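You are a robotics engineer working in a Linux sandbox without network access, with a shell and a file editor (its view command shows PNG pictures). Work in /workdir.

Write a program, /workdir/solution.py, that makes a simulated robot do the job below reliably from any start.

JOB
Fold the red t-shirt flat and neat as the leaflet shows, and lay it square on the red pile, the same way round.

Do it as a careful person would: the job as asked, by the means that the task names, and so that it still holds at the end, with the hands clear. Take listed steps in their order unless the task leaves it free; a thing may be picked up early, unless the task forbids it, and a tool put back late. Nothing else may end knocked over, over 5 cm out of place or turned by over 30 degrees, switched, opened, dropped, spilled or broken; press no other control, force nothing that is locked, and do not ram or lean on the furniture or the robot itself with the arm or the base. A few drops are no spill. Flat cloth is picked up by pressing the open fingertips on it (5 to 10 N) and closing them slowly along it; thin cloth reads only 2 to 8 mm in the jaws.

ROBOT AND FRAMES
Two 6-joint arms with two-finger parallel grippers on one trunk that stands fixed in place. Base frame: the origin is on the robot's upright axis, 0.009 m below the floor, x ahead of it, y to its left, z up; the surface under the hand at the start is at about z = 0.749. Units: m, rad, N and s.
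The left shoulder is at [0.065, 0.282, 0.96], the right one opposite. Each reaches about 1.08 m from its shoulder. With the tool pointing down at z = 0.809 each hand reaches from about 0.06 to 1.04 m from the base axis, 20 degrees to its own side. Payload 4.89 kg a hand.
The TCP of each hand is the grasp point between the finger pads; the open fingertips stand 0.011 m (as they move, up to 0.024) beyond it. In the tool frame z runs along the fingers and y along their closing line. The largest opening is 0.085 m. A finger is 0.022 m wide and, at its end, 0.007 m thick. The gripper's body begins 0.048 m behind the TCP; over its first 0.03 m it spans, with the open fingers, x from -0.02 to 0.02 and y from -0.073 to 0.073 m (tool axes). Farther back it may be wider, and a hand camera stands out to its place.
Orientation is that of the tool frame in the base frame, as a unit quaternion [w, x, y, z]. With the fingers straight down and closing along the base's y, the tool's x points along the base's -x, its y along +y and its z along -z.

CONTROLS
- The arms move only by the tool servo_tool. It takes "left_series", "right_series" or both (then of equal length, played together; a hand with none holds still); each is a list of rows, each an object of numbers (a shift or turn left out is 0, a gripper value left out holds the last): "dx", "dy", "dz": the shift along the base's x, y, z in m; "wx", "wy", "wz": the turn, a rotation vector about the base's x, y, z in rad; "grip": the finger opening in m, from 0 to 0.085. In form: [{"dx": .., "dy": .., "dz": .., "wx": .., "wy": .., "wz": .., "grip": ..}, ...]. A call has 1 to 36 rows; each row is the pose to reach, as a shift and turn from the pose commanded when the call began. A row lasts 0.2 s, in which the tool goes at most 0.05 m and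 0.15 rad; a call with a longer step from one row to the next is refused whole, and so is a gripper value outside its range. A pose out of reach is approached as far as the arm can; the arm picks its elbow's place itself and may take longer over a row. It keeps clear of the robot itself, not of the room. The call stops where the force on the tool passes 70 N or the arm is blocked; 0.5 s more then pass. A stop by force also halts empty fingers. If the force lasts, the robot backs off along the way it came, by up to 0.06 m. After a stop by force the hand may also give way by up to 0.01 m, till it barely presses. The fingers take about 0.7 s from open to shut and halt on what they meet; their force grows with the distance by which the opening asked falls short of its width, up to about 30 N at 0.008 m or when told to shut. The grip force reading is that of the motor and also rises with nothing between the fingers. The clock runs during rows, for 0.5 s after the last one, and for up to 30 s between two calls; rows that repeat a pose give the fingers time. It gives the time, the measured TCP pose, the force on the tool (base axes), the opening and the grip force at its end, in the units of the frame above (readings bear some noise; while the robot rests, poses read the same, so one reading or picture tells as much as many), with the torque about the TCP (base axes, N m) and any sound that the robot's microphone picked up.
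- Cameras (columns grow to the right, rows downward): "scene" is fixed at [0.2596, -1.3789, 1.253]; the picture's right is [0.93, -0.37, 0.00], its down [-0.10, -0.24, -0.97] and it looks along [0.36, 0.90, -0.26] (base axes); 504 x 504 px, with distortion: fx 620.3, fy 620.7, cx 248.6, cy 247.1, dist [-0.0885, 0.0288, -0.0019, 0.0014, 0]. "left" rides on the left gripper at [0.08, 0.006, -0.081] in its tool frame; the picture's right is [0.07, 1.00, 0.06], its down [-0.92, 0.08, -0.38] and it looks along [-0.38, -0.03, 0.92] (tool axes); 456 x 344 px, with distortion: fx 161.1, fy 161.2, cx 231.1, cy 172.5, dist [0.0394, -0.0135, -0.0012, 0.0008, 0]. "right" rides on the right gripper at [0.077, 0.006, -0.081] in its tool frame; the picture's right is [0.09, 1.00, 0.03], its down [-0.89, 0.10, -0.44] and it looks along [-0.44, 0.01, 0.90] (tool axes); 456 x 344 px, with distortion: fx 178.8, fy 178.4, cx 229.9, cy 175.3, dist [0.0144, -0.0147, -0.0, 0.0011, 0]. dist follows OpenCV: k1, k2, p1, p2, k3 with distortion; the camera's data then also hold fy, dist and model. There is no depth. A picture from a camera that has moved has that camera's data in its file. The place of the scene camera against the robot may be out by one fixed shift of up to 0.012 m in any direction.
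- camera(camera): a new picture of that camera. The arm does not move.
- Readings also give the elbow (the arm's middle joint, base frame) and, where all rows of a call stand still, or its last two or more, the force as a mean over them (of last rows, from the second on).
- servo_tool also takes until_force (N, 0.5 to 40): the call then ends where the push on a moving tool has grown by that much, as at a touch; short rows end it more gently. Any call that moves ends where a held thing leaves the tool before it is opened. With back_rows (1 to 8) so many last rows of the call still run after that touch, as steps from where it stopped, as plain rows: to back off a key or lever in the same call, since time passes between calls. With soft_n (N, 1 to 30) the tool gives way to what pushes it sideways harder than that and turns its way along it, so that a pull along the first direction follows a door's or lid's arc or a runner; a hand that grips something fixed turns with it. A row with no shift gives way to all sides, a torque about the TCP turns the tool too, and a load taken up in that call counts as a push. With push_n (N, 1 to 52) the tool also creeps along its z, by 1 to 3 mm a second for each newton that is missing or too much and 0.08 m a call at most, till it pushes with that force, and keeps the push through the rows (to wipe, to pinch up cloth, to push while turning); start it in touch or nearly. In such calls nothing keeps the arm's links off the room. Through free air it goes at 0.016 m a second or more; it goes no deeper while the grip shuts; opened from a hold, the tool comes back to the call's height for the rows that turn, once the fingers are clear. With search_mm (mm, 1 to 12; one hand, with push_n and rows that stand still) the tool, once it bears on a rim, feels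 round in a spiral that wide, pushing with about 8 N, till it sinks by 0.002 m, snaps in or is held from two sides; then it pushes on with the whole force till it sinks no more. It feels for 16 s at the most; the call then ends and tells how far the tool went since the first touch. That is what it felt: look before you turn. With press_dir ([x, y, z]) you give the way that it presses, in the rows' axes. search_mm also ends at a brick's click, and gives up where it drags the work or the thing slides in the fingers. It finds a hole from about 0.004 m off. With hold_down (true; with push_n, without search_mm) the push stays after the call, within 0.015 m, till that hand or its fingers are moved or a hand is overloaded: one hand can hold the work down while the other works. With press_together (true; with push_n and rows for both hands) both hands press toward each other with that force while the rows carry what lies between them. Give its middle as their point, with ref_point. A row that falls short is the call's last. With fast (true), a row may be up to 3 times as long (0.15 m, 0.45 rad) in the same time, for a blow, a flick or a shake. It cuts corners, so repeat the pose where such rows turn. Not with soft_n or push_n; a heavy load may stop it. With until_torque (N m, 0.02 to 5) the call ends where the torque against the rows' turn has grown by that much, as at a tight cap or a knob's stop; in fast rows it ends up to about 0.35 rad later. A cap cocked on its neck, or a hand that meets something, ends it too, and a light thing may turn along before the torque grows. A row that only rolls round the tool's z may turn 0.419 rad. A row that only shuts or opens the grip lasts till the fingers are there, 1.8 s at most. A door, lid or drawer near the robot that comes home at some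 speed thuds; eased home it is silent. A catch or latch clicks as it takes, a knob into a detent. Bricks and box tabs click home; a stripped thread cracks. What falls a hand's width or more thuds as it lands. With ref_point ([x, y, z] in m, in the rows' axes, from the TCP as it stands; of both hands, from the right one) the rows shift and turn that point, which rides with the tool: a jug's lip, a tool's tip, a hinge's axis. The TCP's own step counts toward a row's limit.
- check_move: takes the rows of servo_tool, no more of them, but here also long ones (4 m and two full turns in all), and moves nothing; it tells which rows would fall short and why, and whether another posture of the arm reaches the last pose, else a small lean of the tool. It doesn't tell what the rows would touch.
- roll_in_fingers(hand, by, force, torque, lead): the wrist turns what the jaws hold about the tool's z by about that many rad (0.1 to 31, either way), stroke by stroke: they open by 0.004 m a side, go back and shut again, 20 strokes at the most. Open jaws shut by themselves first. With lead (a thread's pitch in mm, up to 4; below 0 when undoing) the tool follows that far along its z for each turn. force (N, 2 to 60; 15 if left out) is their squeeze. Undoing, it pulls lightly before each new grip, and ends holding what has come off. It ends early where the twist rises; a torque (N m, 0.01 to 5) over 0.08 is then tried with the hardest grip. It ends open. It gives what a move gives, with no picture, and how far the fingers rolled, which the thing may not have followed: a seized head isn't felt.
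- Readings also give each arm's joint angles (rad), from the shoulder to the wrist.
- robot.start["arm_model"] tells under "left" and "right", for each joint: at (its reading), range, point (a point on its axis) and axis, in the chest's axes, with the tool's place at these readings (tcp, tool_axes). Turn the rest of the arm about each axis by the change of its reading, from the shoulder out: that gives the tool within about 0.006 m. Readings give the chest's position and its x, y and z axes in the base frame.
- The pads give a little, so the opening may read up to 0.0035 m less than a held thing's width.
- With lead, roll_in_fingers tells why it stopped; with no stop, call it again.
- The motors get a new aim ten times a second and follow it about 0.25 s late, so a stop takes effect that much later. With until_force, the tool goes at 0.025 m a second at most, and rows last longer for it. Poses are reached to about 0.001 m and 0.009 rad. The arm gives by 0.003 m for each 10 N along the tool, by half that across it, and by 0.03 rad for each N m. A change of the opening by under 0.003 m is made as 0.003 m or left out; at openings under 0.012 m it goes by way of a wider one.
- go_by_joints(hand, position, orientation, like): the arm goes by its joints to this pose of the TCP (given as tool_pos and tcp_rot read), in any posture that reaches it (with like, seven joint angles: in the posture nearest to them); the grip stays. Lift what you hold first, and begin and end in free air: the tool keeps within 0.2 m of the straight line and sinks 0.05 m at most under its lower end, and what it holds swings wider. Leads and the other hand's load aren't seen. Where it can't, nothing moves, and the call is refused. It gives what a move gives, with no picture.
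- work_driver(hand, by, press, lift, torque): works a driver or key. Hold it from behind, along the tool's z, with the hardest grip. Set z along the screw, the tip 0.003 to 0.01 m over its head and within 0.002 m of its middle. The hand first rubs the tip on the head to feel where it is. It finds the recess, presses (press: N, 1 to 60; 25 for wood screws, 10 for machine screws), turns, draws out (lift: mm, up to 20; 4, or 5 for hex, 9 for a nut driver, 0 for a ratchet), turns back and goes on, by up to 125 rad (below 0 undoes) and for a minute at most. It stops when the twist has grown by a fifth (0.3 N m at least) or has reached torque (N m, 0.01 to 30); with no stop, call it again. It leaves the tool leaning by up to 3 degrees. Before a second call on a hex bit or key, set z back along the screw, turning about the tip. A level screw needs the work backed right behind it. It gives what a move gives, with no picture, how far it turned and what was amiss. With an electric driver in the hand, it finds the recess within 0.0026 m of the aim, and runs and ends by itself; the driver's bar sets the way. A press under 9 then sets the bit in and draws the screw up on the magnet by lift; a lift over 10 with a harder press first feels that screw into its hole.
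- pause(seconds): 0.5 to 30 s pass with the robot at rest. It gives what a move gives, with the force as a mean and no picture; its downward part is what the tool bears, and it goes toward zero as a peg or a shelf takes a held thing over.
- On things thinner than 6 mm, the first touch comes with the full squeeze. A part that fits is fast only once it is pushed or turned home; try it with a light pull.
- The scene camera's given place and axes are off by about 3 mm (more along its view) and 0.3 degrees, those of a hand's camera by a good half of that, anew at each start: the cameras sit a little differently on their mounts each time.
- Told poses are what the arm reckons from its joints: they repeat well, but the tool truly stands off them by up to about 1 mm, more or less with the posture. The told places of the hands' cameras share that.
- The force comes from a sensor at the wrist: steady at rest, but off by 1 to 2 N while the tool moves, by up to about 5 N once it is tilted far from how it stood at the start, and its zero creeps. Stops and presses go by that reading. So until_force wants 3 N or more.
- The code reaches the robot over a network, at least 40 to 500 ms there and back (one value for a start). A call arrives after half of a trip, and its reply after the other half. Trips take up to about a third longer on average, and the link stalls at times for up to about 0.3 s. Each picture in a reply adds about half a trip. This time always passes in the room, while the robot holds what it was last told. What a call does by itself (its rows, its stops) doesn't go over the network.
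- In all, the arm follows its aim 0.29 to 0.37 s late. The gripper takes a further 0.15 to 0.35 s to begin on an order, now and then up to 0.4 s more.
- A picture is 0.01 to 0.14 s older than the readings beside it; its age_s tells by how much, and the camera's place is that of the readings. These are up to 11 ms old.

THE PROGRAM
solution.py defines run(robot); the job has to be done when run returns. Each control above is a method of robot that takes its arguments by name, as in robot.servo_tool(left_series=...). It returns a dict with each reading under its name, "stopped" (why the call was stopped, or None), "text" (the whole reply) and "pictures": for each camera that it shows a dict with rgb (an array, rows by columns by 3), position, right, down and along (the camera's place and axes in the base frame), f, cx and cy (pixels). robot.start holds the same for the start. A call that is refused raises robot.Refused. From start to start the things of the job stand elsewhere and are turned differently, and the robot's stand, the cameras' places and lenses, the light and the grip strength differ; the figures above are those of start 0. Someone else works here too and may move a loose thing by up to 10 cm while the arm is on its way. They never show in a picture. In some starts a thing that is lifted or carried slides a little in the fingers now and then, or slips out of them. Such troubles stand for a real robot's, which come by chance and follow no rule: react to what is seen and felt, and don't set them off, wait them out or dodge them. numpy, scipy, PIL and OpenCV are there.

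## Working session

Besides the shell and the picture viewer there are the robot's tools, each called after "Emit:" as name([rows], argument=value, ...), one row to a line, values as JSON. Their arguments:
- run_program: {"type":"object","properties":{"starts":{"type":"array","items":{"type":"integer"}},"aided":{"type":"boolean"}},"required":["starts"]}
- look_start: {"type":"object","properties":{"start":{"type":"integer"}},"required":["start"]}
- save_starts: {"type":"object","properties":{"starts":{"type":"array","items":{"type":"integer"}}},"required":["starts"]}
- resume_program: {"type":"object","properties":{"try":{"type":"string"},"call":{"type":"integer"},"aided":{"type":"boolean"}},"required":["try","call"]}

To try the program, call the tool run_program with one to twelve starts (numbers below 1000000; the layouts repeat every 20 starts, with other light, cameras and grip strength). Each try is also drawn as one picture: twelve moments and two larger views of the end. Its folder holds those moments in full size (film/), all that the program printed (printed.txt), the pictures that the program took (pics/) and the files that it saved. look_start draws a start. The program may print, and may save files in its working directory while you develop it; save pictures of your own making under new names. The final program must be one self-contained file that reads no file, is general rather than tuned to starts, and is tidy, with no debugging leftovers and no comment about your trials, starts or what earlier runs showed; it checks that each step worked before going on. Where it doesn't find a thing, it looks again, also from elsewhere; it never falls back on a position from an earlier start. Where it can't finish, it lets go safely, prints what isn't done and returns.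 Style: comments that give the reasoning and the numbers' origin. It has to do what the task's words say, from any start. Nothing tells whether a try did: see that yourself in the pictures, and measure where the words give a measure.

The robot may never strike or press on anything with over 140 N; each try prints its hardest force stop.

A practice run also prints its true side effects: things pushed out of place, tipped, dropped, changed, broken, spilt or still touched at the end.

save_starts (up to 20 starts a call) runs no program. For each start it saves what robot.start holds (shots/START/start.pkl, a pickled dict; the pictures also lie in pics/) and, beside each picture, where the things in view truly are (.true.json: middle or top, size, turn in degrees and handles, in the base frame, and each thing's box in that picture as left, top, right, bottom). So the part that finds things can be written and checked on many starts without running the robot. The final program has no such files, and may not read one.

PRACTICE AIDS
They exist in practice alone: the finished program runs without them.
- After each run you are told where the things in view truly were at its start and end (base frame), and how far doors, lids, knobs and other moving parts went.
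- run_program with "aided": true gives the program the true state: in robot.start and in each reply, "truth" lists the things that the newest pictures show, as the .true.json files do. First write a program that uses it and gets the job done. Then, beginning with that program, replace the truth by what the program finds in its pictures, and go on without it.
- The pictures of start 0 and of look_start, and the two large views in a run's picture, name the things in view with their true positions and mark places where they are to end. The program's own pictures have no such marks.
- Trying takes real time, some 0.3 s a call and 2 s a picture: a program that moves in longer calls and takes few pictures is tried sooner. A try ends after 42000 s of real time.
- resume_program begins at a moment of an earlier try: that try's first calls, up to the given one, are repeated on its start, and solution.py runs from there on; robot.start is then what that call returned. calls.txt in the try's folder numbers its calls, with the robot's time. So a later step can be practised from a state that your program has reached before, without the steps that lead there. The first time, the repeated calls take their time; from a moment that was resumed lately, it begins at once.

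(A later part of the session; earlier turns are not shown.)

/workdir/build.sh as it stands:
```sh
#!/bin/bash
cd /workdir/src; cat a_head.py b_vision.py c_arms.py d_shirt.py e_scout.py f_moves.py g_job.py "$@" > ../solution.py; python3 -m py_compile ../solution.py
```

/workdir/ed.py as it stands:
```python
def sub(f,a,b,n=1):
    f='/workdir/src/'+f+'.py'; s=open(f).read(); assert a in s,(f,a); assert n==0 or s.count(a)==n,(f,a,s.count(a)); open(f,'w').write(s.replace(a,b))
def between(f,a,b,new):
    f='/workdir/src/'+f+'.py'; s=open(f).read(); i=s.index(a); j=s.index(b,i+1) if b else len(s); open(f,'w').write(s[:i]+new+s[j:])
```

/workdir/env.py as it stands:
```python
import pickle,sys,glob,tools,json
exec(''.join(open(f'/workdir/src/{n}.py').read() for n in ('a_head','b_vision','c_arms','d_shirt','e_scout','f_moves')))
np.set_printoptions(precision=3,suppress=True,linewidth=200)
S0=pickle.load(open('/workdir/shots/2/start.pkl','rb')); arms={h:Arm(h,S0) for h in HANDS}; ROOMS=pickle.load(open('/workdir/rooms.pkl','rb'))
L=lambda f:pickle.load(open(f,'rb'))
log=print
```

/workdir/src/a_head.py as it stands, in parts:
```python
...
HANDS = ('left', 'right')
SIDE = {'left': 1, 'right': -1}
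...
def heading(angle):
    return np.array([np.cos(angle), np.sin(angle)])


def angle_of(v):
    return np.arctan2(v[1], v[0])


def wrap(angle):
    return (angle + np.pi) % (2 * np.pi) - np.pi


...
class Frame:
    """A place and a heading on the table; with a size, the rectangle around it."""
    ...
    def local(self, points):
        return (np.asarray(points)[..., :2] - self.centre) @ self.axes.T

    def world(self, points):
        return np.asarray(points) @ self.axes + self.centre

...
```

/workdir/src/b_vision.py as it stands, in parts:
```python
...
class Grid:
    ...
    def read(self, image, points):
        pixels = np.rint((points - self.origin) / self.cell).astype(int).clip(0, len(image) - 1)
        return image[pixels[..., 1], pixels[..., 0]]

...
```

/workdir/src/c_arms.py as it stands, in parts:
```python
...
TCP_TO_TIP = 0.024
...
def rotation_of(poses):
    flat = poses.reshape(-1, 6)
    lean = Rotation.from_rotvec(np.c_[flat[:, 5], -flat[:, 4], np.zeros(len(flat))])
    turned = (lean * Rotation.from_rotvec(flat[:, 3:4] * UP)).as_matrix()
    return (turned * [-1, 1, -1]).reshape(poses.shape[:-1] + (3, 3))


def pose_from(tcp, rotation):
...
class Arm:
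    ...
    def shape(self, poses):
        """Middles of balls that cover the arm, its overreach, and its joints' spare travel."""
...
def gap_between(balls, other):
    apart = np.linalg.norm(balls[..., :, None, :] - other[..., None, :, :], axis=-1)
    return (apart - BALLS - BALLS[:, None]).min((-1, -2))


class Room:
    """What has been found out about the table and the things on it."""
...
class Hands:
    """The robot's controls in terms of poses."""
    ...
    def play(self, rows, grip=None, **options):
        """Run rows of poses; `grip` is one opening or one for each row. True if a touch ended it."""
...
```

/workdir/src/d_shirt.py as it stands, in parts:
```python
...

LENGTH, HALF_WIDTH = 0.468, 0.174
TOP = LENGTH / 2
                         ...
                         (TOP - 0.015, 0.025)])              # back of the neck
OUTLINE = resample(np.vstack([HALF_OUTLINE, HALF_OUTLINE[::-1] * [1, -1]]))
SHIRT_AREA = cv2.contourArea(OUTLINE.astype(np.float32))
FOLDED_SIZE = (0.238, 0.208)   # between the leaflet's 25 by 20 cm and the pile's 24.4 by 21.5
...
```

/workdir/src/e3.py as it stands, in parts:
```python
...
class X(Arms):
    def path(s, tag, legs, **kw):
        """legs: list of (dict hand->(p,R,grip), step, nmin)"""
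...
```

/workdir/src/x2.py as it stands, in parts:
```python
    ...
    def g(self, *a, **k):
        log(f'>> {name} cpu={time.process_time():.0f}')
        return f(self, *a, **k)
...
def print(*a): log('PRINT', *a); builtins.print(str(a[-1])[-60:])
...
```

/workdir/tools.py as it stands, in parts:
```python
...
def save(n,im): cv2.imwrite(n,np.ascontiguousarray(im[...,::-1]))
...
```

View /workdir/v/a.png

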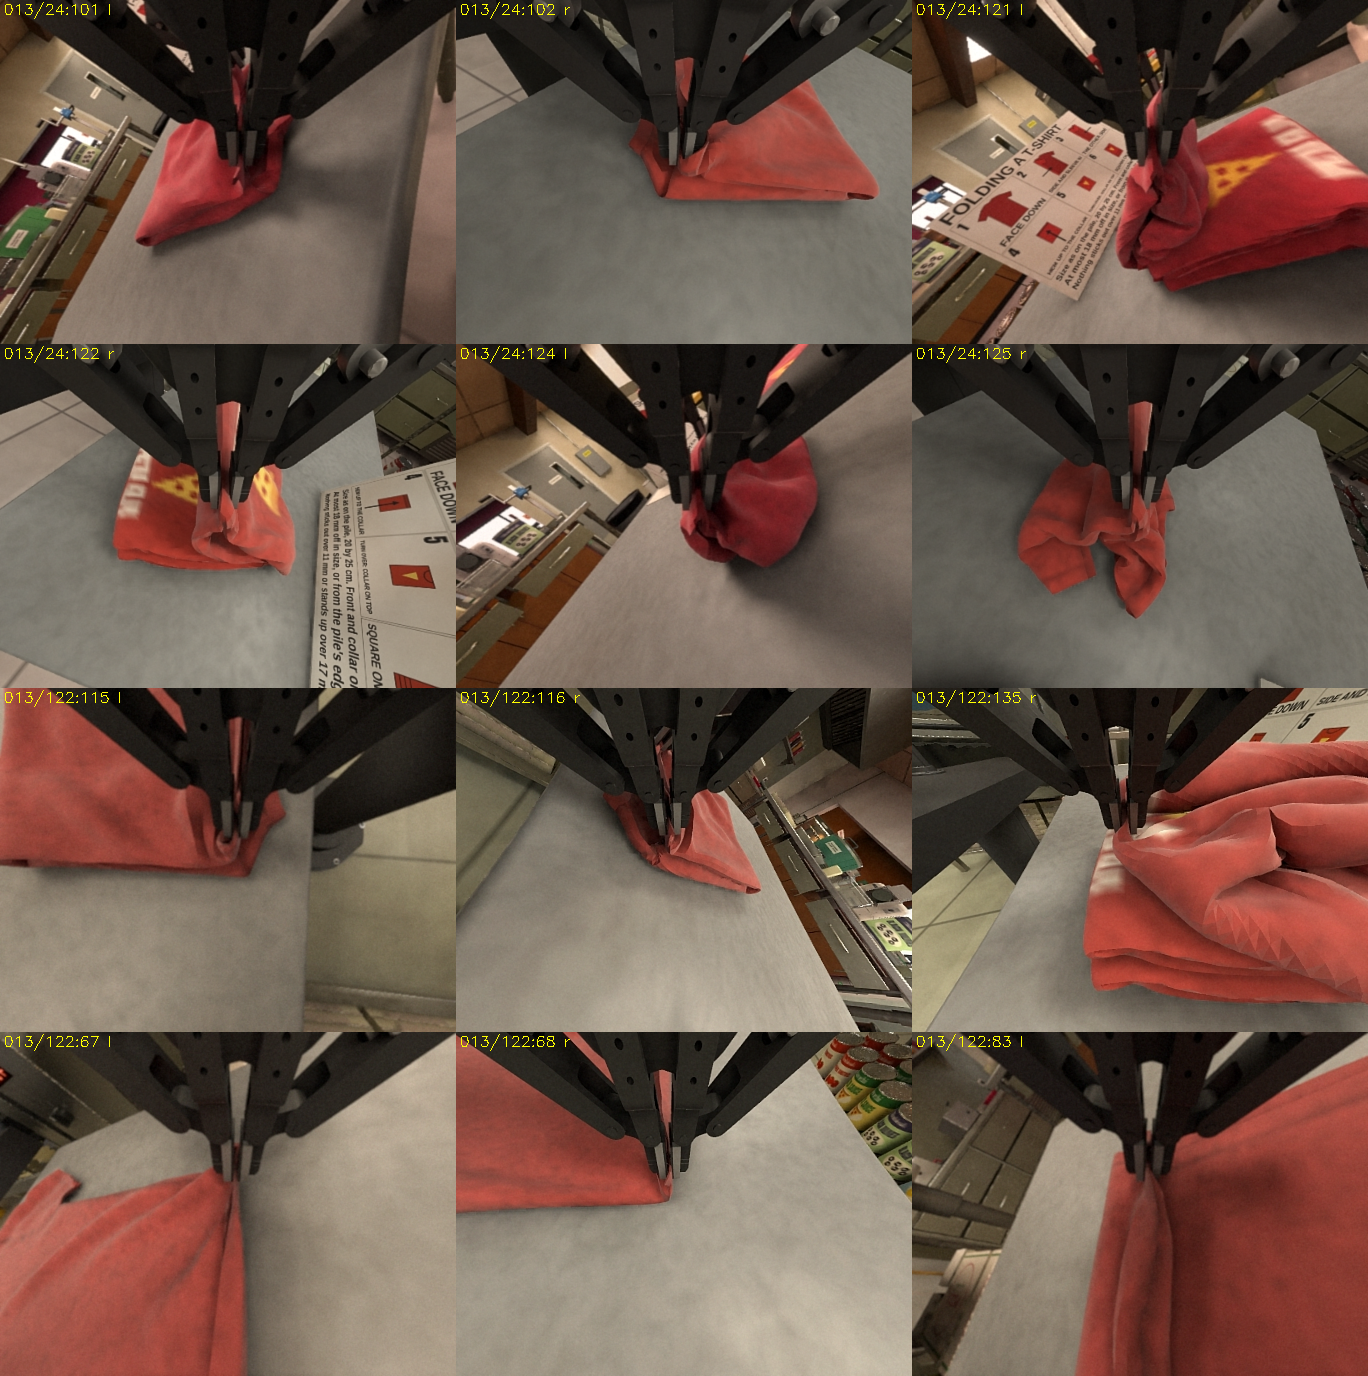

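```bash
cd /workdir && ls shots | sort -n | tr '\n' ' '; cat > /tmp/p.py <<'E'
exec(open('/workdir/env.py').read())
import os
out={}
for s in sorted(map(int,os.listdir('/workdir/shots'))):
    T={}
    for f in glob.glob(f'/workdir/shots/{s}/pics/*.true.json'):
        d=json.load(open(f)); d=d if isinstance(d,list) else d.get('things',d)
        for t in d: T.setdefault(t['name'],[]).append(t)
    out[s]=T
pickle.dump(out,open('/workdir/truths.pkl','wb'))
print(out[2]['folded red t-shirt'][0], out[2]['shirt leaflet'][0])
rows=[]
for s,T in out.items():
    if 'folded red t-shirt' not in T: rows.append((s%20,s,None)); continue
    t=max(T['folded red t-shirt'],key=lambda t:t['middle'][2]); k=[k for k in t if 'turn' in k][0]
    P=Frame(t['middle'][:2],np.radians(t[k]+90)); h='left' if P.centre[1]<0.0 else 'right'
    d=np.linalg.norm(P.world([(-.1,.085*SIDE[h]),(.1,.085*SIDE[h])])-arms[h].base[:2],axis=1)
    rows.append((s%20,s,f"({P.centre[0]:.2f},{P.centre[1]:.2f},{np.degrees(wrap(P.angle)):.0f}) {d[0]:.2f}/{d[1]:.2f}"))
for l in range(20): print(l,' | '.join(f"{s}:{x}" for m,s,x in rows if m==l))
E
python3 /tmp/p.py
```

```text
0 1 2 3 4 5 6 7 8 9 10 11 12 13 14 15 16 17 18 19 22 27 38 39 42 62 82 102 200 201 202 203 204 205 206 207 208 209 210 211 212 213 214 215 216 217 218 219 220 221 222 223 224 225 226 227 228 229 230 231 232 233 234 235 236 237 238 239 240 241 242 243 244 245 246 247 248 249 250 251 252 253 254 255 256 257 258 259 1019 500003 Traceback (most recent call last):
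  File "/tmp/p.py", line 11, in <module>
    print(out[2]['folded red t-shirt'][0], out[2]['shirt leaflet'][0])
          ~~~~~~^^^^^^^^^^^^^^^^^^^^^^
KeyError: 'folded red t-shirt'
```

```bash
cd /workdir && sed -i "s/^print(out\[2\].*/print([T['folded red t-shirt'][0] for T in out.values() if 'folded red t-shirt' in T][:1], set(k for T in out.values() for k in T))/" /tmp/p.py; python3 /tmp/p.py | cut -c1-330; ls shots/2/pics; head -c 600 shots/2/pics/*scene.true.json
```

```text
[{'name': 'folded red t-shirt', 'centre': [0.683, -0.454, 0.801], 'size': [0.215, 0.244, 0.021], 'yaw': -109.0, 'tilt': 0, 'foot_top_z': [0.79, 0.811], 'box': [212, 326, 351, 383]}] {'shirt leaflet', 'red t-shirt', 'folded red t-shirt'}
000_left.json
000_left.png
000_left.true.json
000_right.json
000_right.png
000_right.true.json
000_scene.json
000_scene.png
000_scene.true.json
{"time_s": 0.0, "things": [{"name": "red t-shirt", "centre": [0.557, 0.053, 0.762], "corners": [[0.451, 0.134, 0.747], [0.562, -0.053, 0.744], [0.674, 0.033, 0.738], [0.543, 0.152, 0.741]], "top_z": 0.82, "own_corners": [[0.477, 0.062, 0.733], [0.55, 0.023, 0.736], [0.557, -0.034, 0.733], [0.489, 0.133, 0.733]], "lies_open": 0.18, "neck": [0.658, 0.042, 0.741], "box": [131, 243, 233, 295]}, {"name": "shirt leaflet", "centre": [0.795, -0.409, 0.864], "size": [0.42, 0.193, 0.265], "yaw": -91.0, "tilt": 0, "foot_top_z": [0.732, 0.997], "box": [297, 174, 527, 402]}]}Traceback (most recent call last):
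  File "/tmp/p.py", line 15, in <module>
    t=max(T['folded red t-shirt'],key=lambda t:t['middle'][2]); k=[k for k in t if 'turn' in k][0]
  File "/tmp/p.py", line 15, in <lambda>
    t=max(T['folded red t-shirt'],key=lambda t:t['middle'][2]); k=[k for k in t if 'turn' in k][0]
                                               ~^^^^^^^^^^
KeyError: 'middle'
```

```bash
cd /workdir && sed -i "s/'middle'/'centre'/g; s/k=\[k for k in t if 'turn' in k\]\[0\]/k='yaw'/; /^print(\[T/d" /tmp/p.py; python3 /tmp/p.py | cut -c1-330
```

```text
0 0:(0.68,-0.45,-19) 0.94/1.11 | 200:(0.68,-0.45,-19) 0.94/1.11 | 220:(0.58,-0.41,-19) 0.85/1.01 | 240:(0.68,-0.45,-19) 0.94/1.11
1 1:(0.61,-0.43,9) 0.90/0.99 | 201:None | 221:(0.61,-0.43,9) 0.90/0.99 | 241:None
2 2:None | 22:(0.55,-0.45,-9) 0.87/1.00 | 42:(0.50,-0.55,-9) 0.94/1.05 | 62:(0.50,-0.55,-9) 0.94/1.05 | 82:(0.50,-0.55,-9) 0.94/1.05 | 102:(0.50,-0.55,-9) 0.94/1.05 | 202:(0.55,-0.45,-9) 0.87/1.00 | 222:(0.50,-0.55,-9) 0.94/1.05 | 242:(0.50,-0.55,-9) 0.94/1.05
3 3:None | 203:(0.62,-0.47,12) 0.93/1.01 | 223:(0.77,-0.51,12) 1.05/1.14 | 243:(0.47,-0.52,12) 0.92/0.97 | 500003:(0.62,-0.47,12) 0.93/1.01
4 4:(0.52,-0.44,30) 0.90/0.90 | 204:(0.52,-0.44,30) 0.90/0.90 | 224:(0.52,-0.44,30) 0.90/0.90 | 244:(0.52,-0.44,30) 0.90/0.90
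5 5:(0.62,-0.40,-32) 0.87/1.06 | 205:(0.62,-0.40,-32) 0.87/1.06 | 225:(0.62,-0.40,-32) 0.87/1.06 | 245:(0.62,-0.40,-32) 0.87/1.06
6 6:(0.66,-0.32,-13) 0.82/0.98 | 206:(0.60,-0.47,-13) 0.91/1.06 | 226:(0.66,-0.32,-13) 0.82/0.98 | 246:(0.60,-0.47,-13) 0.91/1.06
7 7:(0.53,-0.58,-23) 0.97/1.13 | 27:(0.53,-0.58,-23) 0.97/1.13 | 207:(0.59,-0.50,-23) 0.93/1.10 | 227:(0.59,-0.43,-23) 0.87/1.04 | 247:(0.72,-0.28,-23) 0.83/1.02
8 8:(0.63,-0.45,18) 0.94/0.99 | 208:(0.63,-0.45,18) 0.94/0.99 | 228:(0.63,-0.45,18) 0.94/0.99 | 248:(0.63,-0.45,18) 0.94/0.99
9 9:(0.55,-0.52,-18) 0.93/1.08 | 209:(0.55,-0.52,-18) 0.93/1.08 | 229:(0.55,-0.52,-18) 0.93/1.08 | 249:(0.55,-0.52,-18) 0.93/1.08
10 10:(0.51,-0.23,-31) 0.66/0.85 | 210:(0.51,-0.23,-31) 0.66/0.85 | 230:(0.51,-0.23,-31) 0.66/0.85 | 250:(0.51,-0.23,-31) 0.66/0.85
11 11:(0.67,-0.52,11) 1.01/1.09 | 211:(0.57,-0.52,11) 0.96/1.02 | 231:(0.57,-0.52,11) 0.96/1.02 | 251:(0.57,-0.52,11) 0.96/1.02
12 12:(0.46,-0.55,-9) 0.93/1.04 | 212:(0.46,-0.55,-9) 0.93/1.04 | 232:(0.46,-0.55,-9) 0.93/1.04 | 252:(0.46,-0.55,-9) 0.93/1.04
13 13:(0.60,-0.46,-3) 0.90/1.03 | 213:(0.60,-0.46,-3) 0.90/1.03 | 233:(0.60,-0.46,-3) 0.90/1.03 | 253:(0.60,-0.46,-3) 0.90/1.03
14 14:(0.57,-0.36,-10) 0.80/0.95 | 214:(0.57,-0.36,-10) 0.80/0.95 | 234:(0.57,-0.36,-10) 0.80/0.95 | 254:(0.57,-0.36,-10) 0.80/0.95
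15 15:(0.52,-0.46,-21) 0.87/1.02 | 215:(0.52,-0.46,-21) 0.87/1.02 | 235:(0.52,-0.46,-21) 0.87/1.02 | 255:(0.52,-0.46,-21) 0.87/1.02
16 16:(0.60,-0.51,16) 0.97/1.02 | 216:(0.60,-0.51,16) 0.97/1.02 | 236:(0.60,-0.51,16) 0.97/1.02 | 256:(0.60,-0.51,16) 0.97/1.02
17 17:(0.58,-0.44,-10) 0.88/1.02 | 217:(0.54,-0.49,-10) 0.90/1.03 | 237:(0.54,-0.49,-10) 0.90/1.03 | 257:(0.58,-0.44,-10) 0.88/1.02
18 18:(0.48,-0.31,-51) 0.74/0.94 | 38:(0.79,-0.54,-6) 1.07/1.22 | 218:None | 238:None | 258:None
19 19:(0.89,-0.52,14) 1.13/1.23 | 39:(0.58,-0.59,14) 1.03/1.08 | 219:None | 239:(0.58,-0.59,14) 1.03/1.08 | 259:(0.58,-0.59,14) 1.03/1.08 | 1019:(0.58,-0.59,14) 1.03/1.08
```

```bash
cd /workdir && cat > /tmp/t.py <<'E'
exec(open('/workdir/env.py').read())
im=np.full((900,1000,3),255,'u1'); px=lambda q:np.c_[500-q[:,1]*1700,450-q[:,0]*1700].round().astype(np.int32)
for v in np.arange(-.3,.301,.02):
    for q in (np.array([[v,-.3],[v,.3]]),np.array([[-.3,v],[.3,v]])): cv2.polylines(im,[px(q)],0,(150,150,150) if abs(v*10-round(v*10))<1e-6 else (230,230,230))
for f,c in zip(['122/pk/058','122/pk/075','24/pk/058','22/pk/056','36/pk/058'],[(255,0,0),(0,160,0),(0,0,255),(200,0,200),(0,170,170)]):
    z,rim,pr,t=L(f'/workdir/runs/013_start{f}.sight'); C=np.array(t['own_corners'])[:,:2]; n=np.array(t['neck'][:2]); h=C[:2].mean(0)
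    fr=Frame((n+h)/2,angle_of(n-h))
    tree=cKDTree(rim); r=optimize.least_squares(lambda p:tree.query(Frame(p[:2],p[2]).world(OUTLINE))[0],np.r_[fr.centre,fr.angle],loss='soft_l1',f_scale=.01).x; fr=Frame(r[:2],r[2])
    l=fr.local(rim); cv2.polylines(im,[px(l)],1,c)
    for q in px(fr.local(np.vstack([C,n]))): cv2.circle(im,tuple(q),4,c,-1)
    print(f,'len',np.ptp(l[:,0]).round(3),'neck-hem',np.linalg.norm(n-h).round(3),'hem',np.linalg.norm(C[0]-C[1]).round(3),'span',np.linalg.norm(C[2]-C[3]).round(3),t['centre'][2]-z)
cv2.polylines(im,[px(OUTLINE)],1,(0,0,0),2); tools.save('/workdir/v/a.png',im)
for f in ['122/pk/107','122/pk/123','24/pk/092','24/pk/109','22/pk/122']:
    z,rim,pr,t=L(f'/workdir/runs/013_start{f}.sight'); c=np.array(t['corners']); print(f,round(z,4),t['centre'],t['top_z'],np.linalg.norm(c-np.roll(c,1,0),axis=1),np.round(cv2.minAreaRect(rim.astype('f4'))[1],3))
E
python3 /tmp/t.py
```

```text
122/pk/058 len 0.48 neck-hem 0.471 hem 0.345 span 0.505 0.0022950680207703966
122/pk/075 len 0.49 neck-hem 0.477 hem 0.327 span 0.482 0.0032950680207703975
24/pk/058 len 0.489 neck-hem 0.476 hem 0.312 span 0.511 0.0037951160204342527
22/pk/056 len 0.492 neck-hem 0.468 hem 0.315 span 0.506 0.0037946840269141857
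36/pk/058 len 0.495 neck-hem 0.477 hem 0.338 span 0.455 0.0037949240223542624
122/pk/107 0.7357 [0.531, 0.143, 0.742] 0.765 [0.462 0.208 0.46  0.197] [0.49  0.215]
122/pk/123 0.7357 [0.443, 0.14, 0.747] 0.777 [0.204 0.208 0.212 0.209] [0.24  0.214]
24/pk/092 0.7352 [0.528, 0.018, 0.743] 0.769 [0.459 0.206 0.459 0.203] [0.485 0.215]
24/pk/109 0.7352 [0.459, -0.028, 0.748] 0.773 [0.225 0.2   0.226 0.203] [0.245 0.225]
22/pk/122 0.7482 [0.521, 0.28, 0.761] 0.793 [0.203 0.22  0.2   0.204] [0.209 0.247]
```

View /workdir/v/a.png

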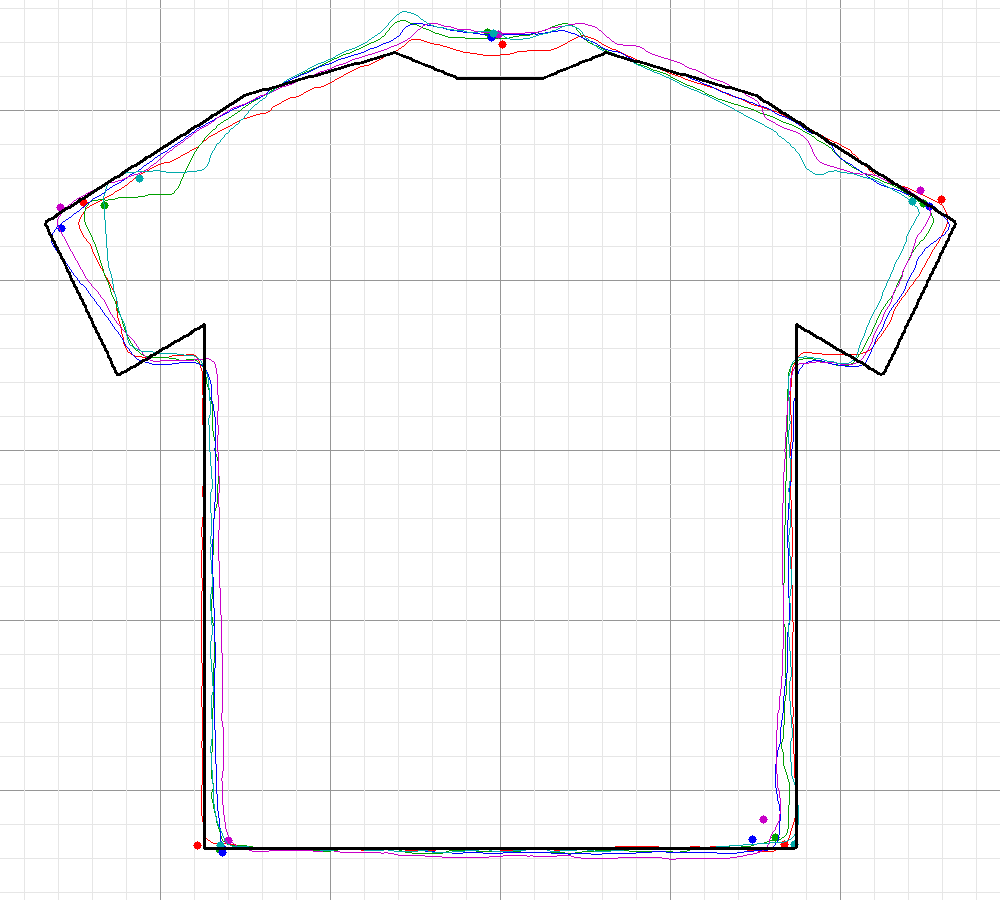

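```bash
cd /workdir && grep -n "check_move" src/*.py | cut -c1-200; grep -h "fall\|check" runs/00[1-9]*/printed.txt 2>/dev/null | head -5 | cut -c1-500; cat > /tmp/e.py <<'E'
import sys; sys.path.insert(0,'/workdir')
from ed import *
between('d_shirt',"LENGTH, HALF_WIDTH","OUTLINE = resample",'''LENGTH, HALF_WIDTH = 0.486, 0.171
TOP = LENGTH / 2
HALF_OUTLINE = np.array([(-TOP, HALF_WIDTH),                 # corner of the hem
                         (TOP - 0.197, HALF_WIDTH),          # armpit
                         (TOP - 0.197, 0.218),               # lower corner of the cuff
                         (TOP - 0.117, 0.264),               # upper corner of the cuff
                         (TOP - 0.050, 0.150),               # shoulder
                         (TOP, 0.050),                       # side of the collar
                         (TOP - 0.008, 0.025)])              # back of the neck
''')
E
python3 - <<'E'
s=open('/workdir/src/d_shirt.py').read()
i=s.index("LENGTH, HALF_WIDTH"); j=s.index("\nOUTLINE = resample")+1
t=open('/tmp/e.py').read().split("'''")[1]
open('/workdir/src/d_shirt.py','w').write(s[:i]+t+s[j:])
E
cat > src/x4.py <<'E'

def series_of(hands, rows):
    out = {}
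    for hand, poses in rows.items():
        poses = np.vstack([hands.pose[hand], poses]); rotation = rotation_of(poses)
        tcp = poses[:, :3] - TCP_TO_TIP * rotation[:, :, 2]
        steps = np.c_[tcp[1:] - tcp[0], Rotation.from_matrix(rotation[1:] @ rotation[0].T).as_rotvec()]
        out[hand + '_series'] = [dict(zip(('dx', 'dy', 'dz', 'wx', 'wy', 'wz'), s)) for s in steps.tolist()]
    return out
def run(robot):
    hands = Hands(robot, Room()); rng = np.random.default_rng(START); A = hands.arms; res = []; t0 = time.time()
    hands.play({h: np.array([hands.pose[h]] * 2) for h in HANDS}, 0.044 if START % 2 else 0.003)
    def rp(xy, z, hand):
        out = xy - A[hand].base[:2]
        return np.r_[xy, z, angle_of(out) + rng.uniform(-2.2, 2.2), rng.uniform(0, .9) * heading(rng.uniform(0, 7))]
    while time.time() - t0 < 100:
        kind = rng.choice(['pair', 'pair', 'pair', 'reach', 'near'])
        if kind == 'pair':
            c = np.array([rng.uniform(.3, .9), rng.uniform(-.5, .35)]); z = rng.choice([.76, .8, 1., 1.25]); d = heading(np.pi / 2 + rng.uniform(-1.5, 1.5))
            P = {h: rp(c + SIDE[h] * d * .03, z, h) for h in HANDS}
            s = np.arange(.3, 0, -.004); R = {h: P[h] + np.outer(s * SIDE[h], np.r_[d, 0, 0, 0, 0]) for h in HANDS}
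            sh = {h: A[h].shape(R[h]) for h in HANDS}; g = gap_between(sh['left'][0], sh['right'][0])
            if g[0] < .08 or g[-1] > -.02: continue
            k = np.argmax(g < .08); R = {h: R[h][k:k + 31] for h in HANDS}
            if any((sh[h][1][k:k + 31] > 0).any() or (sh[h][2][k:k + 31] < 0).any() for h in HANDS): continue
        else:
            h = 'left'; a = rng.uniform(-1.45, .2); z = rng.choice([.76, .83, 1.05, 1.25]); P = rp(A[h].base[:2] + .6 * heading(a), z, h)
            if kind == 'reach':
                P[4:] = rng.uniform(0, 1.4) * heading(a + rng.uniform(-.7, .7)); R = P + np.outer(np.arange(0, .6, .003), np.r_[heading(a), 0, 0, 0, 0])
                k = np.argmax(A[h].shape(R)[1] > -.04); R = {h: R[k:k + 31]}
            else:
                P = rp(np.array([.5, rng.uniform(-.3, .4)]), z, h); R = {h: P - np.outer(np.arange(31) * .013, [1, 0, 0, 0, 0, 0])}
            if A[h].shape(R[h][0])[2] < 0 or A[h].shape(R[h][0])[1] > 0: continue
            R['right'] = np.tile(np.r_[.45, -.6, 1.1, 0, 0, 0], (len(R[h]), 1))
        R = {h: np.vstack([np.linspace(hands.pose[h], R[h][0], 7)[1:-1], R[h]]) for h in HANDS}
        if gap_between(*[A[h].shape(R[h][:6])[0] for h in HANDS]).min() < .06: continue
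        try: r = robot.check_move(**series_of(hands, R))
        except robot.Refused as e: r = {'text': 'REFUSED ' + str(e)}
        res.append((kind, R, {k: v for k, v in r.items() if k != 'pictures'}))
    pickle.dump(res, open('cal.pkl', 'wb')); print(len(res))
E
./build.sh dev.py x4.py
```

```text
src/e2.py:10:        r = robot.check_move(left_series=rows); print({k:v for k,v in r.items() if k!='pictures'})
{'stopped': None, 'text': 'left hand would fall short: row 1 (row 1: joint 3 at its end (1 is at the shoulder); short by 0.402 m and 0.0 rad; no clear posture reaches the last pose from here)', 'left hand would fall short': 'row 1 (row 1: joint 3 at its end (1 is at the shoulder); short by 0.402 m and 0.0 rad; no clear posture reaches the last pose from here)'}
{'stopped': None, 'text': 'left hand would fall short: row 1, 2, 3 (row 1: joint 3 at its end (1 is at the shoulder); short by 0.108 m and 0.0 rad; no clear posture reaches the last pose from here)', 'left hand would fall short': 'row 1, 2, 3 (row 1: joint 3 at its end (1 is at the shoulder); short by 0.108 m and 0.0 rad; no clear posture reaches the last pose from here)'}
{'stopped': None, 'text': 'left hand would fall short: row 1 (row 1: joint 3 at its end (1 is at the shoulder); short by 0.402 m and 0.0 rad; no clear posture reaches the last pose from here)', 'left hand would fall short': 'row 1 (row 1: joint 3 at its end (1 is at the shoulder); short by 0.402 m and 0.0 rad; no clear posture reaches the last pose from here)'}
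{'stopped': None, 'text': 'left hand would fall short: row 1, 2, 3 (row 1: joint 3 at its end (1 is at the shoulder); short by 0.109 m and 0.0 rad; no clear posture reaches the last pose from here)', 'left hand would fall short': 'row 1, 2, 3 (row 1: joint 3 at its end (1 is at the shoulder); short by 0.109 m and 0.0 rad; no clear posture reaches the last pose from here)'}
{'stopped': None, 'text': 'left hand would fall short: row 1 (row 1: joint 3 at its end (1 is at the shoulder); short by 0.404 m and 0.0 rad; no clear posture reaches the last pose from here)', 'left hand would fall short': 'row 1 (row 1: joint 3 at its end (1 is at the shoulder); short by 0.404 m and 0.0 rad; no clear posture reaches the last pose from here)'}
```

Emit:
run_program(starts=[1,2], aided=true)

```text
start 1: the program ran to its end; ended at 73 s after 442 calls; force stops 0; side effects: none; picture: runs/014_start1/film.png
truly, at the start (base frame, m): red t-shirt middle [0.685, -0.056, 0.77], its own corners (two of the hem, then the upper outer ends) [[0.608, -0.034, 0.742], [0.673, -0.084, 0.744], [0.671, -0.141, 0.741], [0.631, 0.035, 0.741]], the middle of its top edge [0.784, -0.082, 0.749], 18% lying open; folded red t-shirt middle [0.613, -0.433, 0.792], turned -81.0 degrees; folded red t-shirt middle [0.62, -0.434, 0.771], turned -80.0 degrees; folded red t-shirt middle [0.625, -0.427, 0.75], turned -83.0 degrees
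truly, at the end (base frame, m): red t-shirt middle [0.685, -0.056, 0.77], its own corners (two of the hem, then the upper outer ends) [[0.608, -0.034, 0.742], [0.673, -0.084, 0.744], [0.671, -0.141, 0.741], [0.631, 0.035, 0.741]], the middle of its top edge [0.784, -0.082, 0.749], 18% lying open; folded red t-shirt middle [0.613, -0.433, 0.792], turned -81.0 degrees; folded red t-shirt middle [0.62, -0.434, 0.771], turned -80.0 degrees; folded red t-shirt middle [0.625, -0.427, 0.75], turned -83.0 degrees
441

start 2: the program ran to its end; ended at 82 s after 388 calls; force stops 0; side effects: none; picture: runs/014_start2/film.png
truly, at the start (base frame, m): red t-shirt middle [0.557, 0.053, 0.762], its own corners (two of the hem, then the upper outer ends) [[0.477, 0.062, 0.733], [0.55, 0.023, 0.736], [0.557, -0.034, 0.733], [0.489, 0.133, 0.733]], the middle of its top edge [0.658, 0.042, 0.741], 18% lying open; shirt leaflet middle [0.795, -0.409, 0.864], turned -91.0 degrees
truly, at the end (base frame, m): red t-shirt middle [0.557, 0.053, 0.762], its own corners (two of the hem, then the upper outer ends) [[0.477, 0.062, 0.733], [0.55, 0.023, 0.736], [0.557, -0.034, 0.733], [0.489, 0.133, 0.733]], the middle of its top edge [0.658, 0.042, 0.741], 18% lying open; shirt leaflet middle [0.795, -0.409, 0.864], turned -91.0 degrees
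387
```

```bash
cd /workdir && cat > cal.py <<'E'
exec(open('/workdir/env.py').read())
import re,collections
D=[]
for s in (1,2):
  for kind,R,r in L(f'/workdir/runs/014_start{s}/cal.pkl'):
    f=[(int(m[0])-1,m[1].split('(')[0].strip(),h) for h in HANDS for m in re.findall(r'\(row (\d+): ([^;]*)',r.get(h+' hand would fall short',''))]
    D.append((kind,R,min(f) if f else None,r['text'],s))
E
cat > /tmp/c.py <<'E'
exec(open('/workdir/cal.py').read())
C=collections.defaultdict(list)
for kind,R,f,t,s in D:
    k=f[0] if f else -1; sh={h:arms[h].shape(R[h][k]) for h in HANDS}
    C[kind,(f[1] if f else t[:40]),k>5].append((gap_between(sh['left'][0],sh['right'][0]),sh[f[2] if f else 'left'][1],sh[f[2] if f else 'left'][2]))
for k,v in sorted(C.items()): print(k,len(v),'\n    ',*np.percentile(v,[0,10,50,90,100],axis=0).T)
print([t for *_,t,s in D if 'near' in t][0][:900])
E
python3 /tmp/c.py
```

```text
(np.str_('near'), 'every row is in reach', False) 114 
     [0.021 0.121 0.259 0.394 0.432] [-0.645 -0.559 -0.406 -0.208 -0.134] [-0.11  -0.068  0.061  0.159  0.165]
(np.str_('near'), 'joint 6 at its end', False) 1 
     [0.187 0.187 0.187 0.187 0.187] [-0.201 -0.201 -0.201 -0.201 -0.201] [0.164 0.164 0.164 0.164 0.164]
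(np.str_('near'), 'joint 6 at its end', True) 2 
     [0.204 0.22  0.285 0.35  0.367] [-0.459 -0.447 -0.399 -0.351 -0.339] [-0.074 -0.072 -0.065 -0.059 -0.057]
(np.str_('near'), "the arm can't take that pose from this posture", True) 6 
     [0.223 0.272 0.401 0.432 0.434] [-0.466 -0.396 -0.294 -0.27  -0.257] [-0.11 -0.11 -0.11 -0.11 -0.11]
(np.str_('near'), 'the arm would meet the other arm', True) 46 
     [-0.027 -0.001  0.036  0.083  0.105] [-0.308 -0.276 -0.204 -0.102 -0.062] [0.066 0.085 0.156 0.165 0.165]
(np.str_('near'), "the arm would meet the robot's body", True) 107 
     [0.044 0.129 0.302 0.426 0.469] [-0.675 -0.667 -0.531 -0.292 -0.121] [-0.116 -0.109 -0.017  0.145  0.165]
(np.str_('pair'), 'every row is in reach', False) 205 
     [-0.109 -0.082 -0.044 -0.023  0.106] [-0.545 -0.379 -0.225 -0.069 -0.008] [0.014 0.099 0.157 0.165 0.165]
(np.str_('pair'), 'joint 6 at its end', False) 1 
     [0.077 0.077 0.077 0.077 0.077] [-0.126 -0.126 -0.126 -0.126 -0.126] [0.152 0.152 0.152 0.152 0.152]
(np.str_('pair'), 'the arm would meet the other arm', True) 37 
     [-0.059 -0.038 -0.027 -0.01   0.053] [-0.496 -0.424 -0.166 -0.067 -0.043] [0.063 0.081 0.156 0.164 0.165]
(np.str_('pair'), "the arm would meet the robot's body", False) 1 
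     [0.079 0.079 0.079 0.079 0.079] [-0.384 -0.384 -0.384 -0.384 -0.384] [0.163 0.163 0.163 0.163 0.163]
(np.str_('reach'), 'joint 3 at its end', False) 1 
     [0.165 0.165 0.165 0.165 0.165] [-0.039 -0.039 -0.039 -0.039 -0.039] [0.15 0.15 0.15 0.15 0.15]
(np.str_('reach'), 'joint 3 at its end', True) 300 
     [0.034 0.149 0.427 0.531 0.589] [0.01  0.012 0.013 0.014 0.015] [0.048 0.117 0.16  0.165 0.165]
(np.str_('reach'), 'the arm is stretched', True) 2 
     [0.238 0.245 0.273 0.301 0.308] [0.011 0.012 0.012 0.012 0.012] [0.145 0.147 0.154 0.162 0.164]
(np.str_('reach'), 'the arm would meet the other arm', False) 4 
     [0.119 0.127 0.151 0.166 0.169] [-0.04  -0.04  -0.039 -0.038 -0.038] [0.128 0.131 0.143 0.155 0.159]
(np.str_('reach'), "the arm would meet the robot's body", True) 1 
     [0.293 0.293 0.293 0.293 0.293] [0.007 0.007 0.007 0.007 0.007] [0.071 0.071 0.071 0.071 0.071]Traceback (most recent call last):
  File "/tmp/c.py", line 7, in <module>
    print([t for *_,t,s in D if 'near' in t][0][:900])
          ~~~~~~~~~~~~~~~~~~~~~~~~~~~~~~~~~~^^^
IndexError: list index out of range
```

```bash
cd /workdir && cat > /tmp/c.py <<'E'
exec(open('/workdir/cal.py').read())
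st={}
for s in (1,2):
    S=L(f'/workdir/shots/{s}/start.pkl'); st[s]={h:pose_from(np.array(S[h+'_tool_pos']),Rotation.from_quat(np.roll(S[h+'_tcp_rot'],-1)).as_matrix()) for h in HANDS}
o={'left':'right','right':'left'}; G=collections.defaultdict(list)
for kind,R,f,t,s in D:
    if f and 'other arm' in f[1] and f[0]>5:
        a=arms[f[2]].shape(R[f[2]][f[0]])[0]
        for name,pb in (('start',st[s][o[f[2]]]),('moving',R[o[f[2]]][f[0]])):
            b=arms[o[f[2]]].shape(pb)[0]; G[kind,f[2],name].append(gap_between(a,b))
for k,v in G.items(): print(k,len(v),np.percentile(v,[0,10,50,90,100]))
print([t for k,R,f,t,s in D if 'other arm' in t and k=='pair'][:2])
n=0
for kind,R,f,t,s in D:
    if f and 'body' in f[1] and f[0]>5:
        b,ov,sp=arms['left'].shape(R['left'][f[0]])
        if sp>0: k=np.hypot(b[:,0],b[:,1]).argmin(); n+=1; print(R['left'][f[0]].round(2),k,b[k].round(2),b[0].round(2),round(float(sp),2),np.linalg.norm(b[:8,None]-b[11:],axis=-1).min().round(3))
E
python3 /tmp/c.py | head -70
```

```text
(np.str_('near'), 'left', 'start') 46 [-0.031  0.016  0.067  0.107  0.151]
(np.str_('near'), 'left', 'moving') 46 [-0.027 -0.001  0.036  0.083  0.105]
(np.str_('pair'), 'right', 'start') 10 [0.028 0.062 0.159 0.282 0.344]
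(np.str_('pair'), 'right', 'moving') 10 [-0.059 -0.059 -0.026 -0.012 -0.008]
(np.str_('pair'), 'left', 'start') 27 [-0.071 -0.036  0.095  0.255  0.396]
(np.str_('pair'), 'left', 'moving') 27 [-0.039 -0.036 -0.027 -0.01   0.053]
['right hand would fall short: row 22 (row 22: the arm would meet the other arm; short by 0.004 m and 0.0 rad; another posture of the arm reaches the last pose)', 'left hand would fall short: row 22 (row 22: the arm would meet the other arm; short by 0.003 m and 0.0 rad; another posture of the arm reaches the last pose)']
[ 0.11  0.02  1.25 -2.35  0.05  0.36] 8 [0.06 0.01 1.53] [-0.06  0.37  1.13] 0.16 0.157
[ 0.2   0.11  1.25 -2.7   0.6   0.09] 9 [0.05 0.09 1.47] [-0.09  0.43  1.12] 0.08 0.132
[ 0.18  0.08  0.83 -0.88  0.79  0.33] 9 [-0.01 -0.    1.  ] [-0.07  0.35  1.12] 0.07 0.133
[ 0.18 -0.06  0.76 -2.66 -0.49  0.31] 2 [0.09 0.15 1.32] [0.01 0.27 1.1 ] 0.16 0.223
[ 0.19  0.06  0.76 -2.32  0.   -0.  ] 14 [0.16 0.09 0.83] [-0.02  0.31  1.13] 0.01 0.187
[ 0.19 -0.27  0.76  0.65 -0.35 -0.81] 2 [0.14 0.09 1.25] [0.03 0.24 1.08] 0.09 0.275
[0.19 0.02 0.76 0.07 0.3  0.61] 12 [ 0.08 -0.04  0.82] [-0.04  0.3   1.11] 0.13 0.178
[ 0.18  0.01  0.76 -2.64 -0.03  0.1 ] 8 [0.13 0.07 1.03] [-0.03  0.31  1.12] 0.09 0.192
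[ 0.2   0.09  1.25 -2.17  0.51  0.06] 9 [0.07 0.07 1.48] [-0.09  0.42  1.12] 0.1 0.118
[ 0.24 -0.09  0.76  1.22  0.44 -0.01] 8 [ 0.09 -0.    0.98] [-0.03  0.29  1.11] 0.14 0.185
[ 0.19 -0.06  0.76 -1.57 -0.18 -0.21] 14 [ 0.16 -0.04  0.84] [-0.    0.29  1.12] 0.09 0.209
[ 0.19 -0.16  0.76 -1.23  0.03 -0.24] 8 [ 0.13 -0.01  1.  ] [-0.02  0.28  1.11] 0.16 0.207
[ 0.18 -0.09  0.76 -1.64 -0.8   0.3 ] 2 [0.14 0.11 1.27] [0.03 0.25 1.09] 0.14 0.22
[ 0.12 -0.02  0.83 -0.57  0.52 -0.07] 9 [-0.01 -0.01  1.06] [-0.07  0.36  1.13] 0.07 0.171
[ 0.19 -0.14  0.76 -1.66 -0.1   0.16] 2 [0.04 0.15 1.32] [-0.02  0.28  1.1 ] 0.16 0.184
[0.11 0.06 1.25 1.1  0.04 0.48] 8 [0.07 0.02 1.53] [-0.06  0.37  1.13] 0.16 0.203
[ 0.21  0.06  0.76 -1.72  0.06  0.51] 8 [0.15 0.   1.03] [-0.02  0.29  1.12] 0.15 0.143
[ 0.16  0.07  0.83 -2.46  0.69  0.36] 9 [-0.   -0.01  1.02] [-0.07  0.36  1.13] 0.08 0.089
[ 0.16 -0.14  0.83  1.19  0.71 -0.53] 9 [-0.   -0.02  1.  ] [-0.06  0.3   1.1 ] 0.1 0.168
[ 0.12  0.03  1.25 -0.04  0.46 -0.31] 12 [-0.    0.06  1.31] [-0.09  0.46  1.11] 0.07 0.189
[ 0.18 -0.08  0.76  0.4  -0.4   0.24] 2 [0.07 0.16 1.32] [-0.    0.27  1.1 ] 0.16 0.238
[ 0.19  0.13  0.76 -2.24 -0.24  0.23] 14 [0.18 0.14 0.84] [-0.01  0.3   1.13] 0.04 0.188
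[ 0.28  0.04  0.76 -1.72  0.82 -0.02] 9 [0.09 0.05 0.94] [-0.02  0.27  1.09] 0.02 0.089
[ 0.19 -0.1   0.76 -2.    0.02  0.23] 8 [ 0.14 -0.07  1.04] [-0.03  0.29  1.11] 0.16 0.162
[ 0.23 -0.11  0.76 -1.27  0.31 -0.41] 8 [0.11 0.07 0.94] [-0.01  0.28  1.1 ] 0.08 0.187
[ 0.18  0.02  0.76 -2.7  -0.15 -0.13] 15 [0.18 0.03 0.78] [-0.01  0.3   1.13] 0.03 0.227
[0.25 0.07 0.76 0.91 0.35 0.74] 8 [ 0.13 -0.03  1.  ] [-0.02  0.28  1.11] 0.11 0.164
[ 0.12  0.02  1.05 -2.4   0.55  0.41] 8 [-0.02  0.02  1.29] [-0.07  0.4   1.13] 0.11 0.104
[ 0.19 -0.11  0.76 -1.23  0.1  -0.22] 8 [0.12 0.04 0.99] [-0.02  0.29  1.11] 0.11 0.2
[ 0.36 -0.57  0.76 -1.08 -0.29 -1.37] 1 [0.12 0.11 0.88] [0.05 0.21 0.91] 0.07 0.279
[ 0.16 -0.04  1.25 -0.37  0.8  -0.36] 10 [0.03 0.02 1.37] [-0.08  0.45  1.12] 0.09 0.145
[0.21 0.08 0.76 1.04 0.42 0.2 ] 9 [0.11 0.03 1.  ] [-0.04  0.31  1.12] 0.02 0.179
[ 0.18  0.05  0.76 -2.08 -0.22  0.52] 14 [0.16 0.03 0.84] [-0.01  0.29  1.11] 0.16 0.165
[ 0.16 -0.25  0.76 -0.92 -0.42 -0.24] 2 [0.08 0.12 1.29] [0.   0.26 1.09] 0.13 0.254
[ 0.16 -0.08  0.76 -1.43 -0.72  0.34] 2 [0.12 0.12 1.29] [0.02 0.25 1.09] 0.15 0.216
[0.19 0.07 1.25 0.15 0.68 0.25] 9 [0.02 0.01 1.45] [-0.08  0.42  1.13] 0.09 0.153
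[ 0.18 -0.15  0.76 -0.21  0.17 -0.4 ] 8 [0.09 0.04 0.96] [-0.02  0.28  1.11] 0.11 0.223
[ 0.18  0.06  0.76 -0.98  0.01  0.01] 14 [0.14 0.04 0.83] [-0.03  0.31  1.13] 0.01 0.201
[ 0.14  0.27  1.05  1.57 -0.76 -0.43] 1 [-0.05  0.24  1.21] [0.02 0.26 1.1 ] 0.01 0.139
[0.19 0.02 1.25 0.89 0.78 0.18] 9 [ 0.   -0.02  1.44] [-0.08  0.42  1.13] 0.07 0.146
[ 0.11  0.12  0.83 -1.94  0.7   0.19] 10 [-0.01  0.08  0.97] [-0.07  0.4   1.13] 0.01 0.103
[ 0.16  0.06  0.76 -2.09 -0.58 -0.24] 15 [0.17 0.07 0.78] [0.03 0.28 1.12] 0.03 0.246
[ 0.18  0.08  0.76 -0.83 -0.15 -0.  ] 14 [0.16 0.05 0.84] [-0.02  0.31  1.13] 0.01 0.213
[ 0.2   0.04  0.76 -1.99  0.2   0.01] 8 [0.09 0.12 1.01] [-0.03  0.31  1.12] 0.03 0.156
[ 0.12  0.02  1.05 -2.54  0.53  0.01] 9 [-0.01  0.02  1.28] [-0.08  0.44  1.13] 0.12 0.116
[ 0.19 -0.    0.76  0.51  0.12 -0.02] 12 [ 0.1  -0.04  0.86] [-0.03  0.31  1.12] 0.06 0.214
[ 0.16  0.08  0.76  0.56 -0.3   0.05] 12 [0.12 0.03 0.88] [-0.01  0.3   1.13] 0.04 0.236
[ 0.16 -0.3   0.76 -0.51 -0.76 -0.45] 2 [0.14 0.09 1.25] [0.03 0.24 1.07] 0.06 0.282
[ 0.18  0.12  0.76  0.78 -0.07  0.64] 12 [0.12 0.   0.82] [-0.02  0.29  1.12] 0.13 0.197
[ 0.2  -0.01  0.76 -0.91  0.29  0.03] 8 [0.08 0.07 1.  ] [-0.03  0.31  1.12] 0.08 0.189
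[ 0.18 -0.18  0.76 -0.47  0.1  -0.02] 8 [ 0.11 -0.08  1.02] [-0.03  0.29  1.1 ] 0.16 0.214
[ 0.19 -0.06  0.76 -0.25  0.34  0.05] 8 [0.06 0.02 1.  ] [-0.04  0.31  1.11] 0.13 0.19
```

```bash
cd /workdir && python3 sights.py 4 0.31 0.0017 'runs/013_start24/pk/0[3-9]*.sight' 'runs/013_start24/pk/1[0357]*.sight' 'runs/013_start28/pk/0[3579]*.sight'; for s in 24 122 36; do grep -B1 '^sight' runs/013_start$s/log.txt | grep truth | head -7| cut -c1-150; done
```

```text
#35   truth [[0.574, 0.274, 0.738], [0.443, -0.04, 0.746], [0.624, -0.226, 0.737], [0.814, 0.254, 0.736]] [0.622, 0.052, 0.737] 0.766 0.66
#52   truth [[0.644, 0.279, 0.752], [0.827, 0.026, 0.747], [0.578, -0.26, 0.737], [0.278, 0.154, 0.741]] [0.342, -0.115, 0.737] 0.76 0.96
#70   truth [[0.702, 0.187, 0.74], [0.825, 0.034, 0.747], [0.58, -0.259, 0.737], [0.442, -0.077, 0.752]] [0.342, -0.111, 0.737] 0.762 0.77
#88   truth [[0.709, 0.181, 0.739], [0.76, 0.121, 0.742], [0.415, -0.019, 0.75], [0.447, -0.079, 0.75]] [0.348, -0.112, 0.737] 0.769 0.56
#105   truth [[0.346, -0.056, 0.75], [0.388, -0.135, 0.744], [0.422, -0.014, 0.747], [0.454, -0.074, 0.747]] [0.354, -0.105, 0.737] 0.773 0.29
#128   truth [[0.527, -0.09, 0.753], [0.531, -0.224, 0.742], [0.501, -0.145, 0.744], [0.507, -0.149, 0.746]] [0.579, -0.156, 0.737] 0.805 0.2
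#147   truth [[0.617, 0.163, 0.76], [0.685, -0.137, 0.74], [0.545, 0.091, 0.742], [0.691, 0.224, 0.741]] [0.656, 0.284, 0.737] 0.781 0.44
#37   truth [[0.62, 0.266, 0.737], [0.46, -0.032, 0.745], [0.625, -0.23, 0.736], [0.878, 0.196, 0.736]] [0.646, 0.05, 0.736] 0.771 0.65
#54   truth [[0.478, 0.349, 0.737], [0.313, 0.046, 0.744], [0.602, -0.217, 0.745], [0.842, 0.227, 0.74]] [0.806, -0.034, 0.737] 0.754 0.98
#71   truth [[0.77, 0.312, 0.75], [0.784, -0.015, 0.747], [0.407, -0.091, 0.736], [0.395, 0.391, 0.74]] [0.3, 0.132, 0.737] 0.767 0.96
#87   truth [[0.773, 0.186, 0.747], [0.786, -0.007, 0.746], [0.409, -0.091, 0.736], [0.413, 0.111, 0.756]] [0.305, 0.137, 0.737] 0.766 0.75
#103   truth [[0.777, 0.179, 0.745], [0.78, 0.109, 0.75], [0.4, 0.163, 0.754], [0.416, 0.11, 0.751]] [0.308, 0.136, 0.737] 0.765 0.56
#119   truth [[0.33, 0.173, 0.757], [0.328, 0.091, 0.742], [0.409, 0.165, 0.753], [0.424, 0.11, 0.75]] [0.317, 0.137, 0.737] 0.777 0.28
#37   truth [[0.647, 0.273, 0.733], [0.533, -0.048, 0.74], [0.72, -0.215, 0.732], [0.924, 0.232, 0.732]] [0.71, 0.063, 0.733] 0.783 0.64
#54   truth [[0.836, 0.263, 0.746], [0.813, -0.074, 0.744], [0.418, -0.094, 0.732], [0.464, 0.359, 0.732]] [0.348, 0.12, 0.733] 0.762 0.94
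#70   truth [[0.823, 0.121, 0.747], [0.818, -0.066, 0.744], [0.42, -0.095, 0.732], [0.46, 0.092, 0.741]] [0.352, 0.121, 0.733] 0.761 0.75
```

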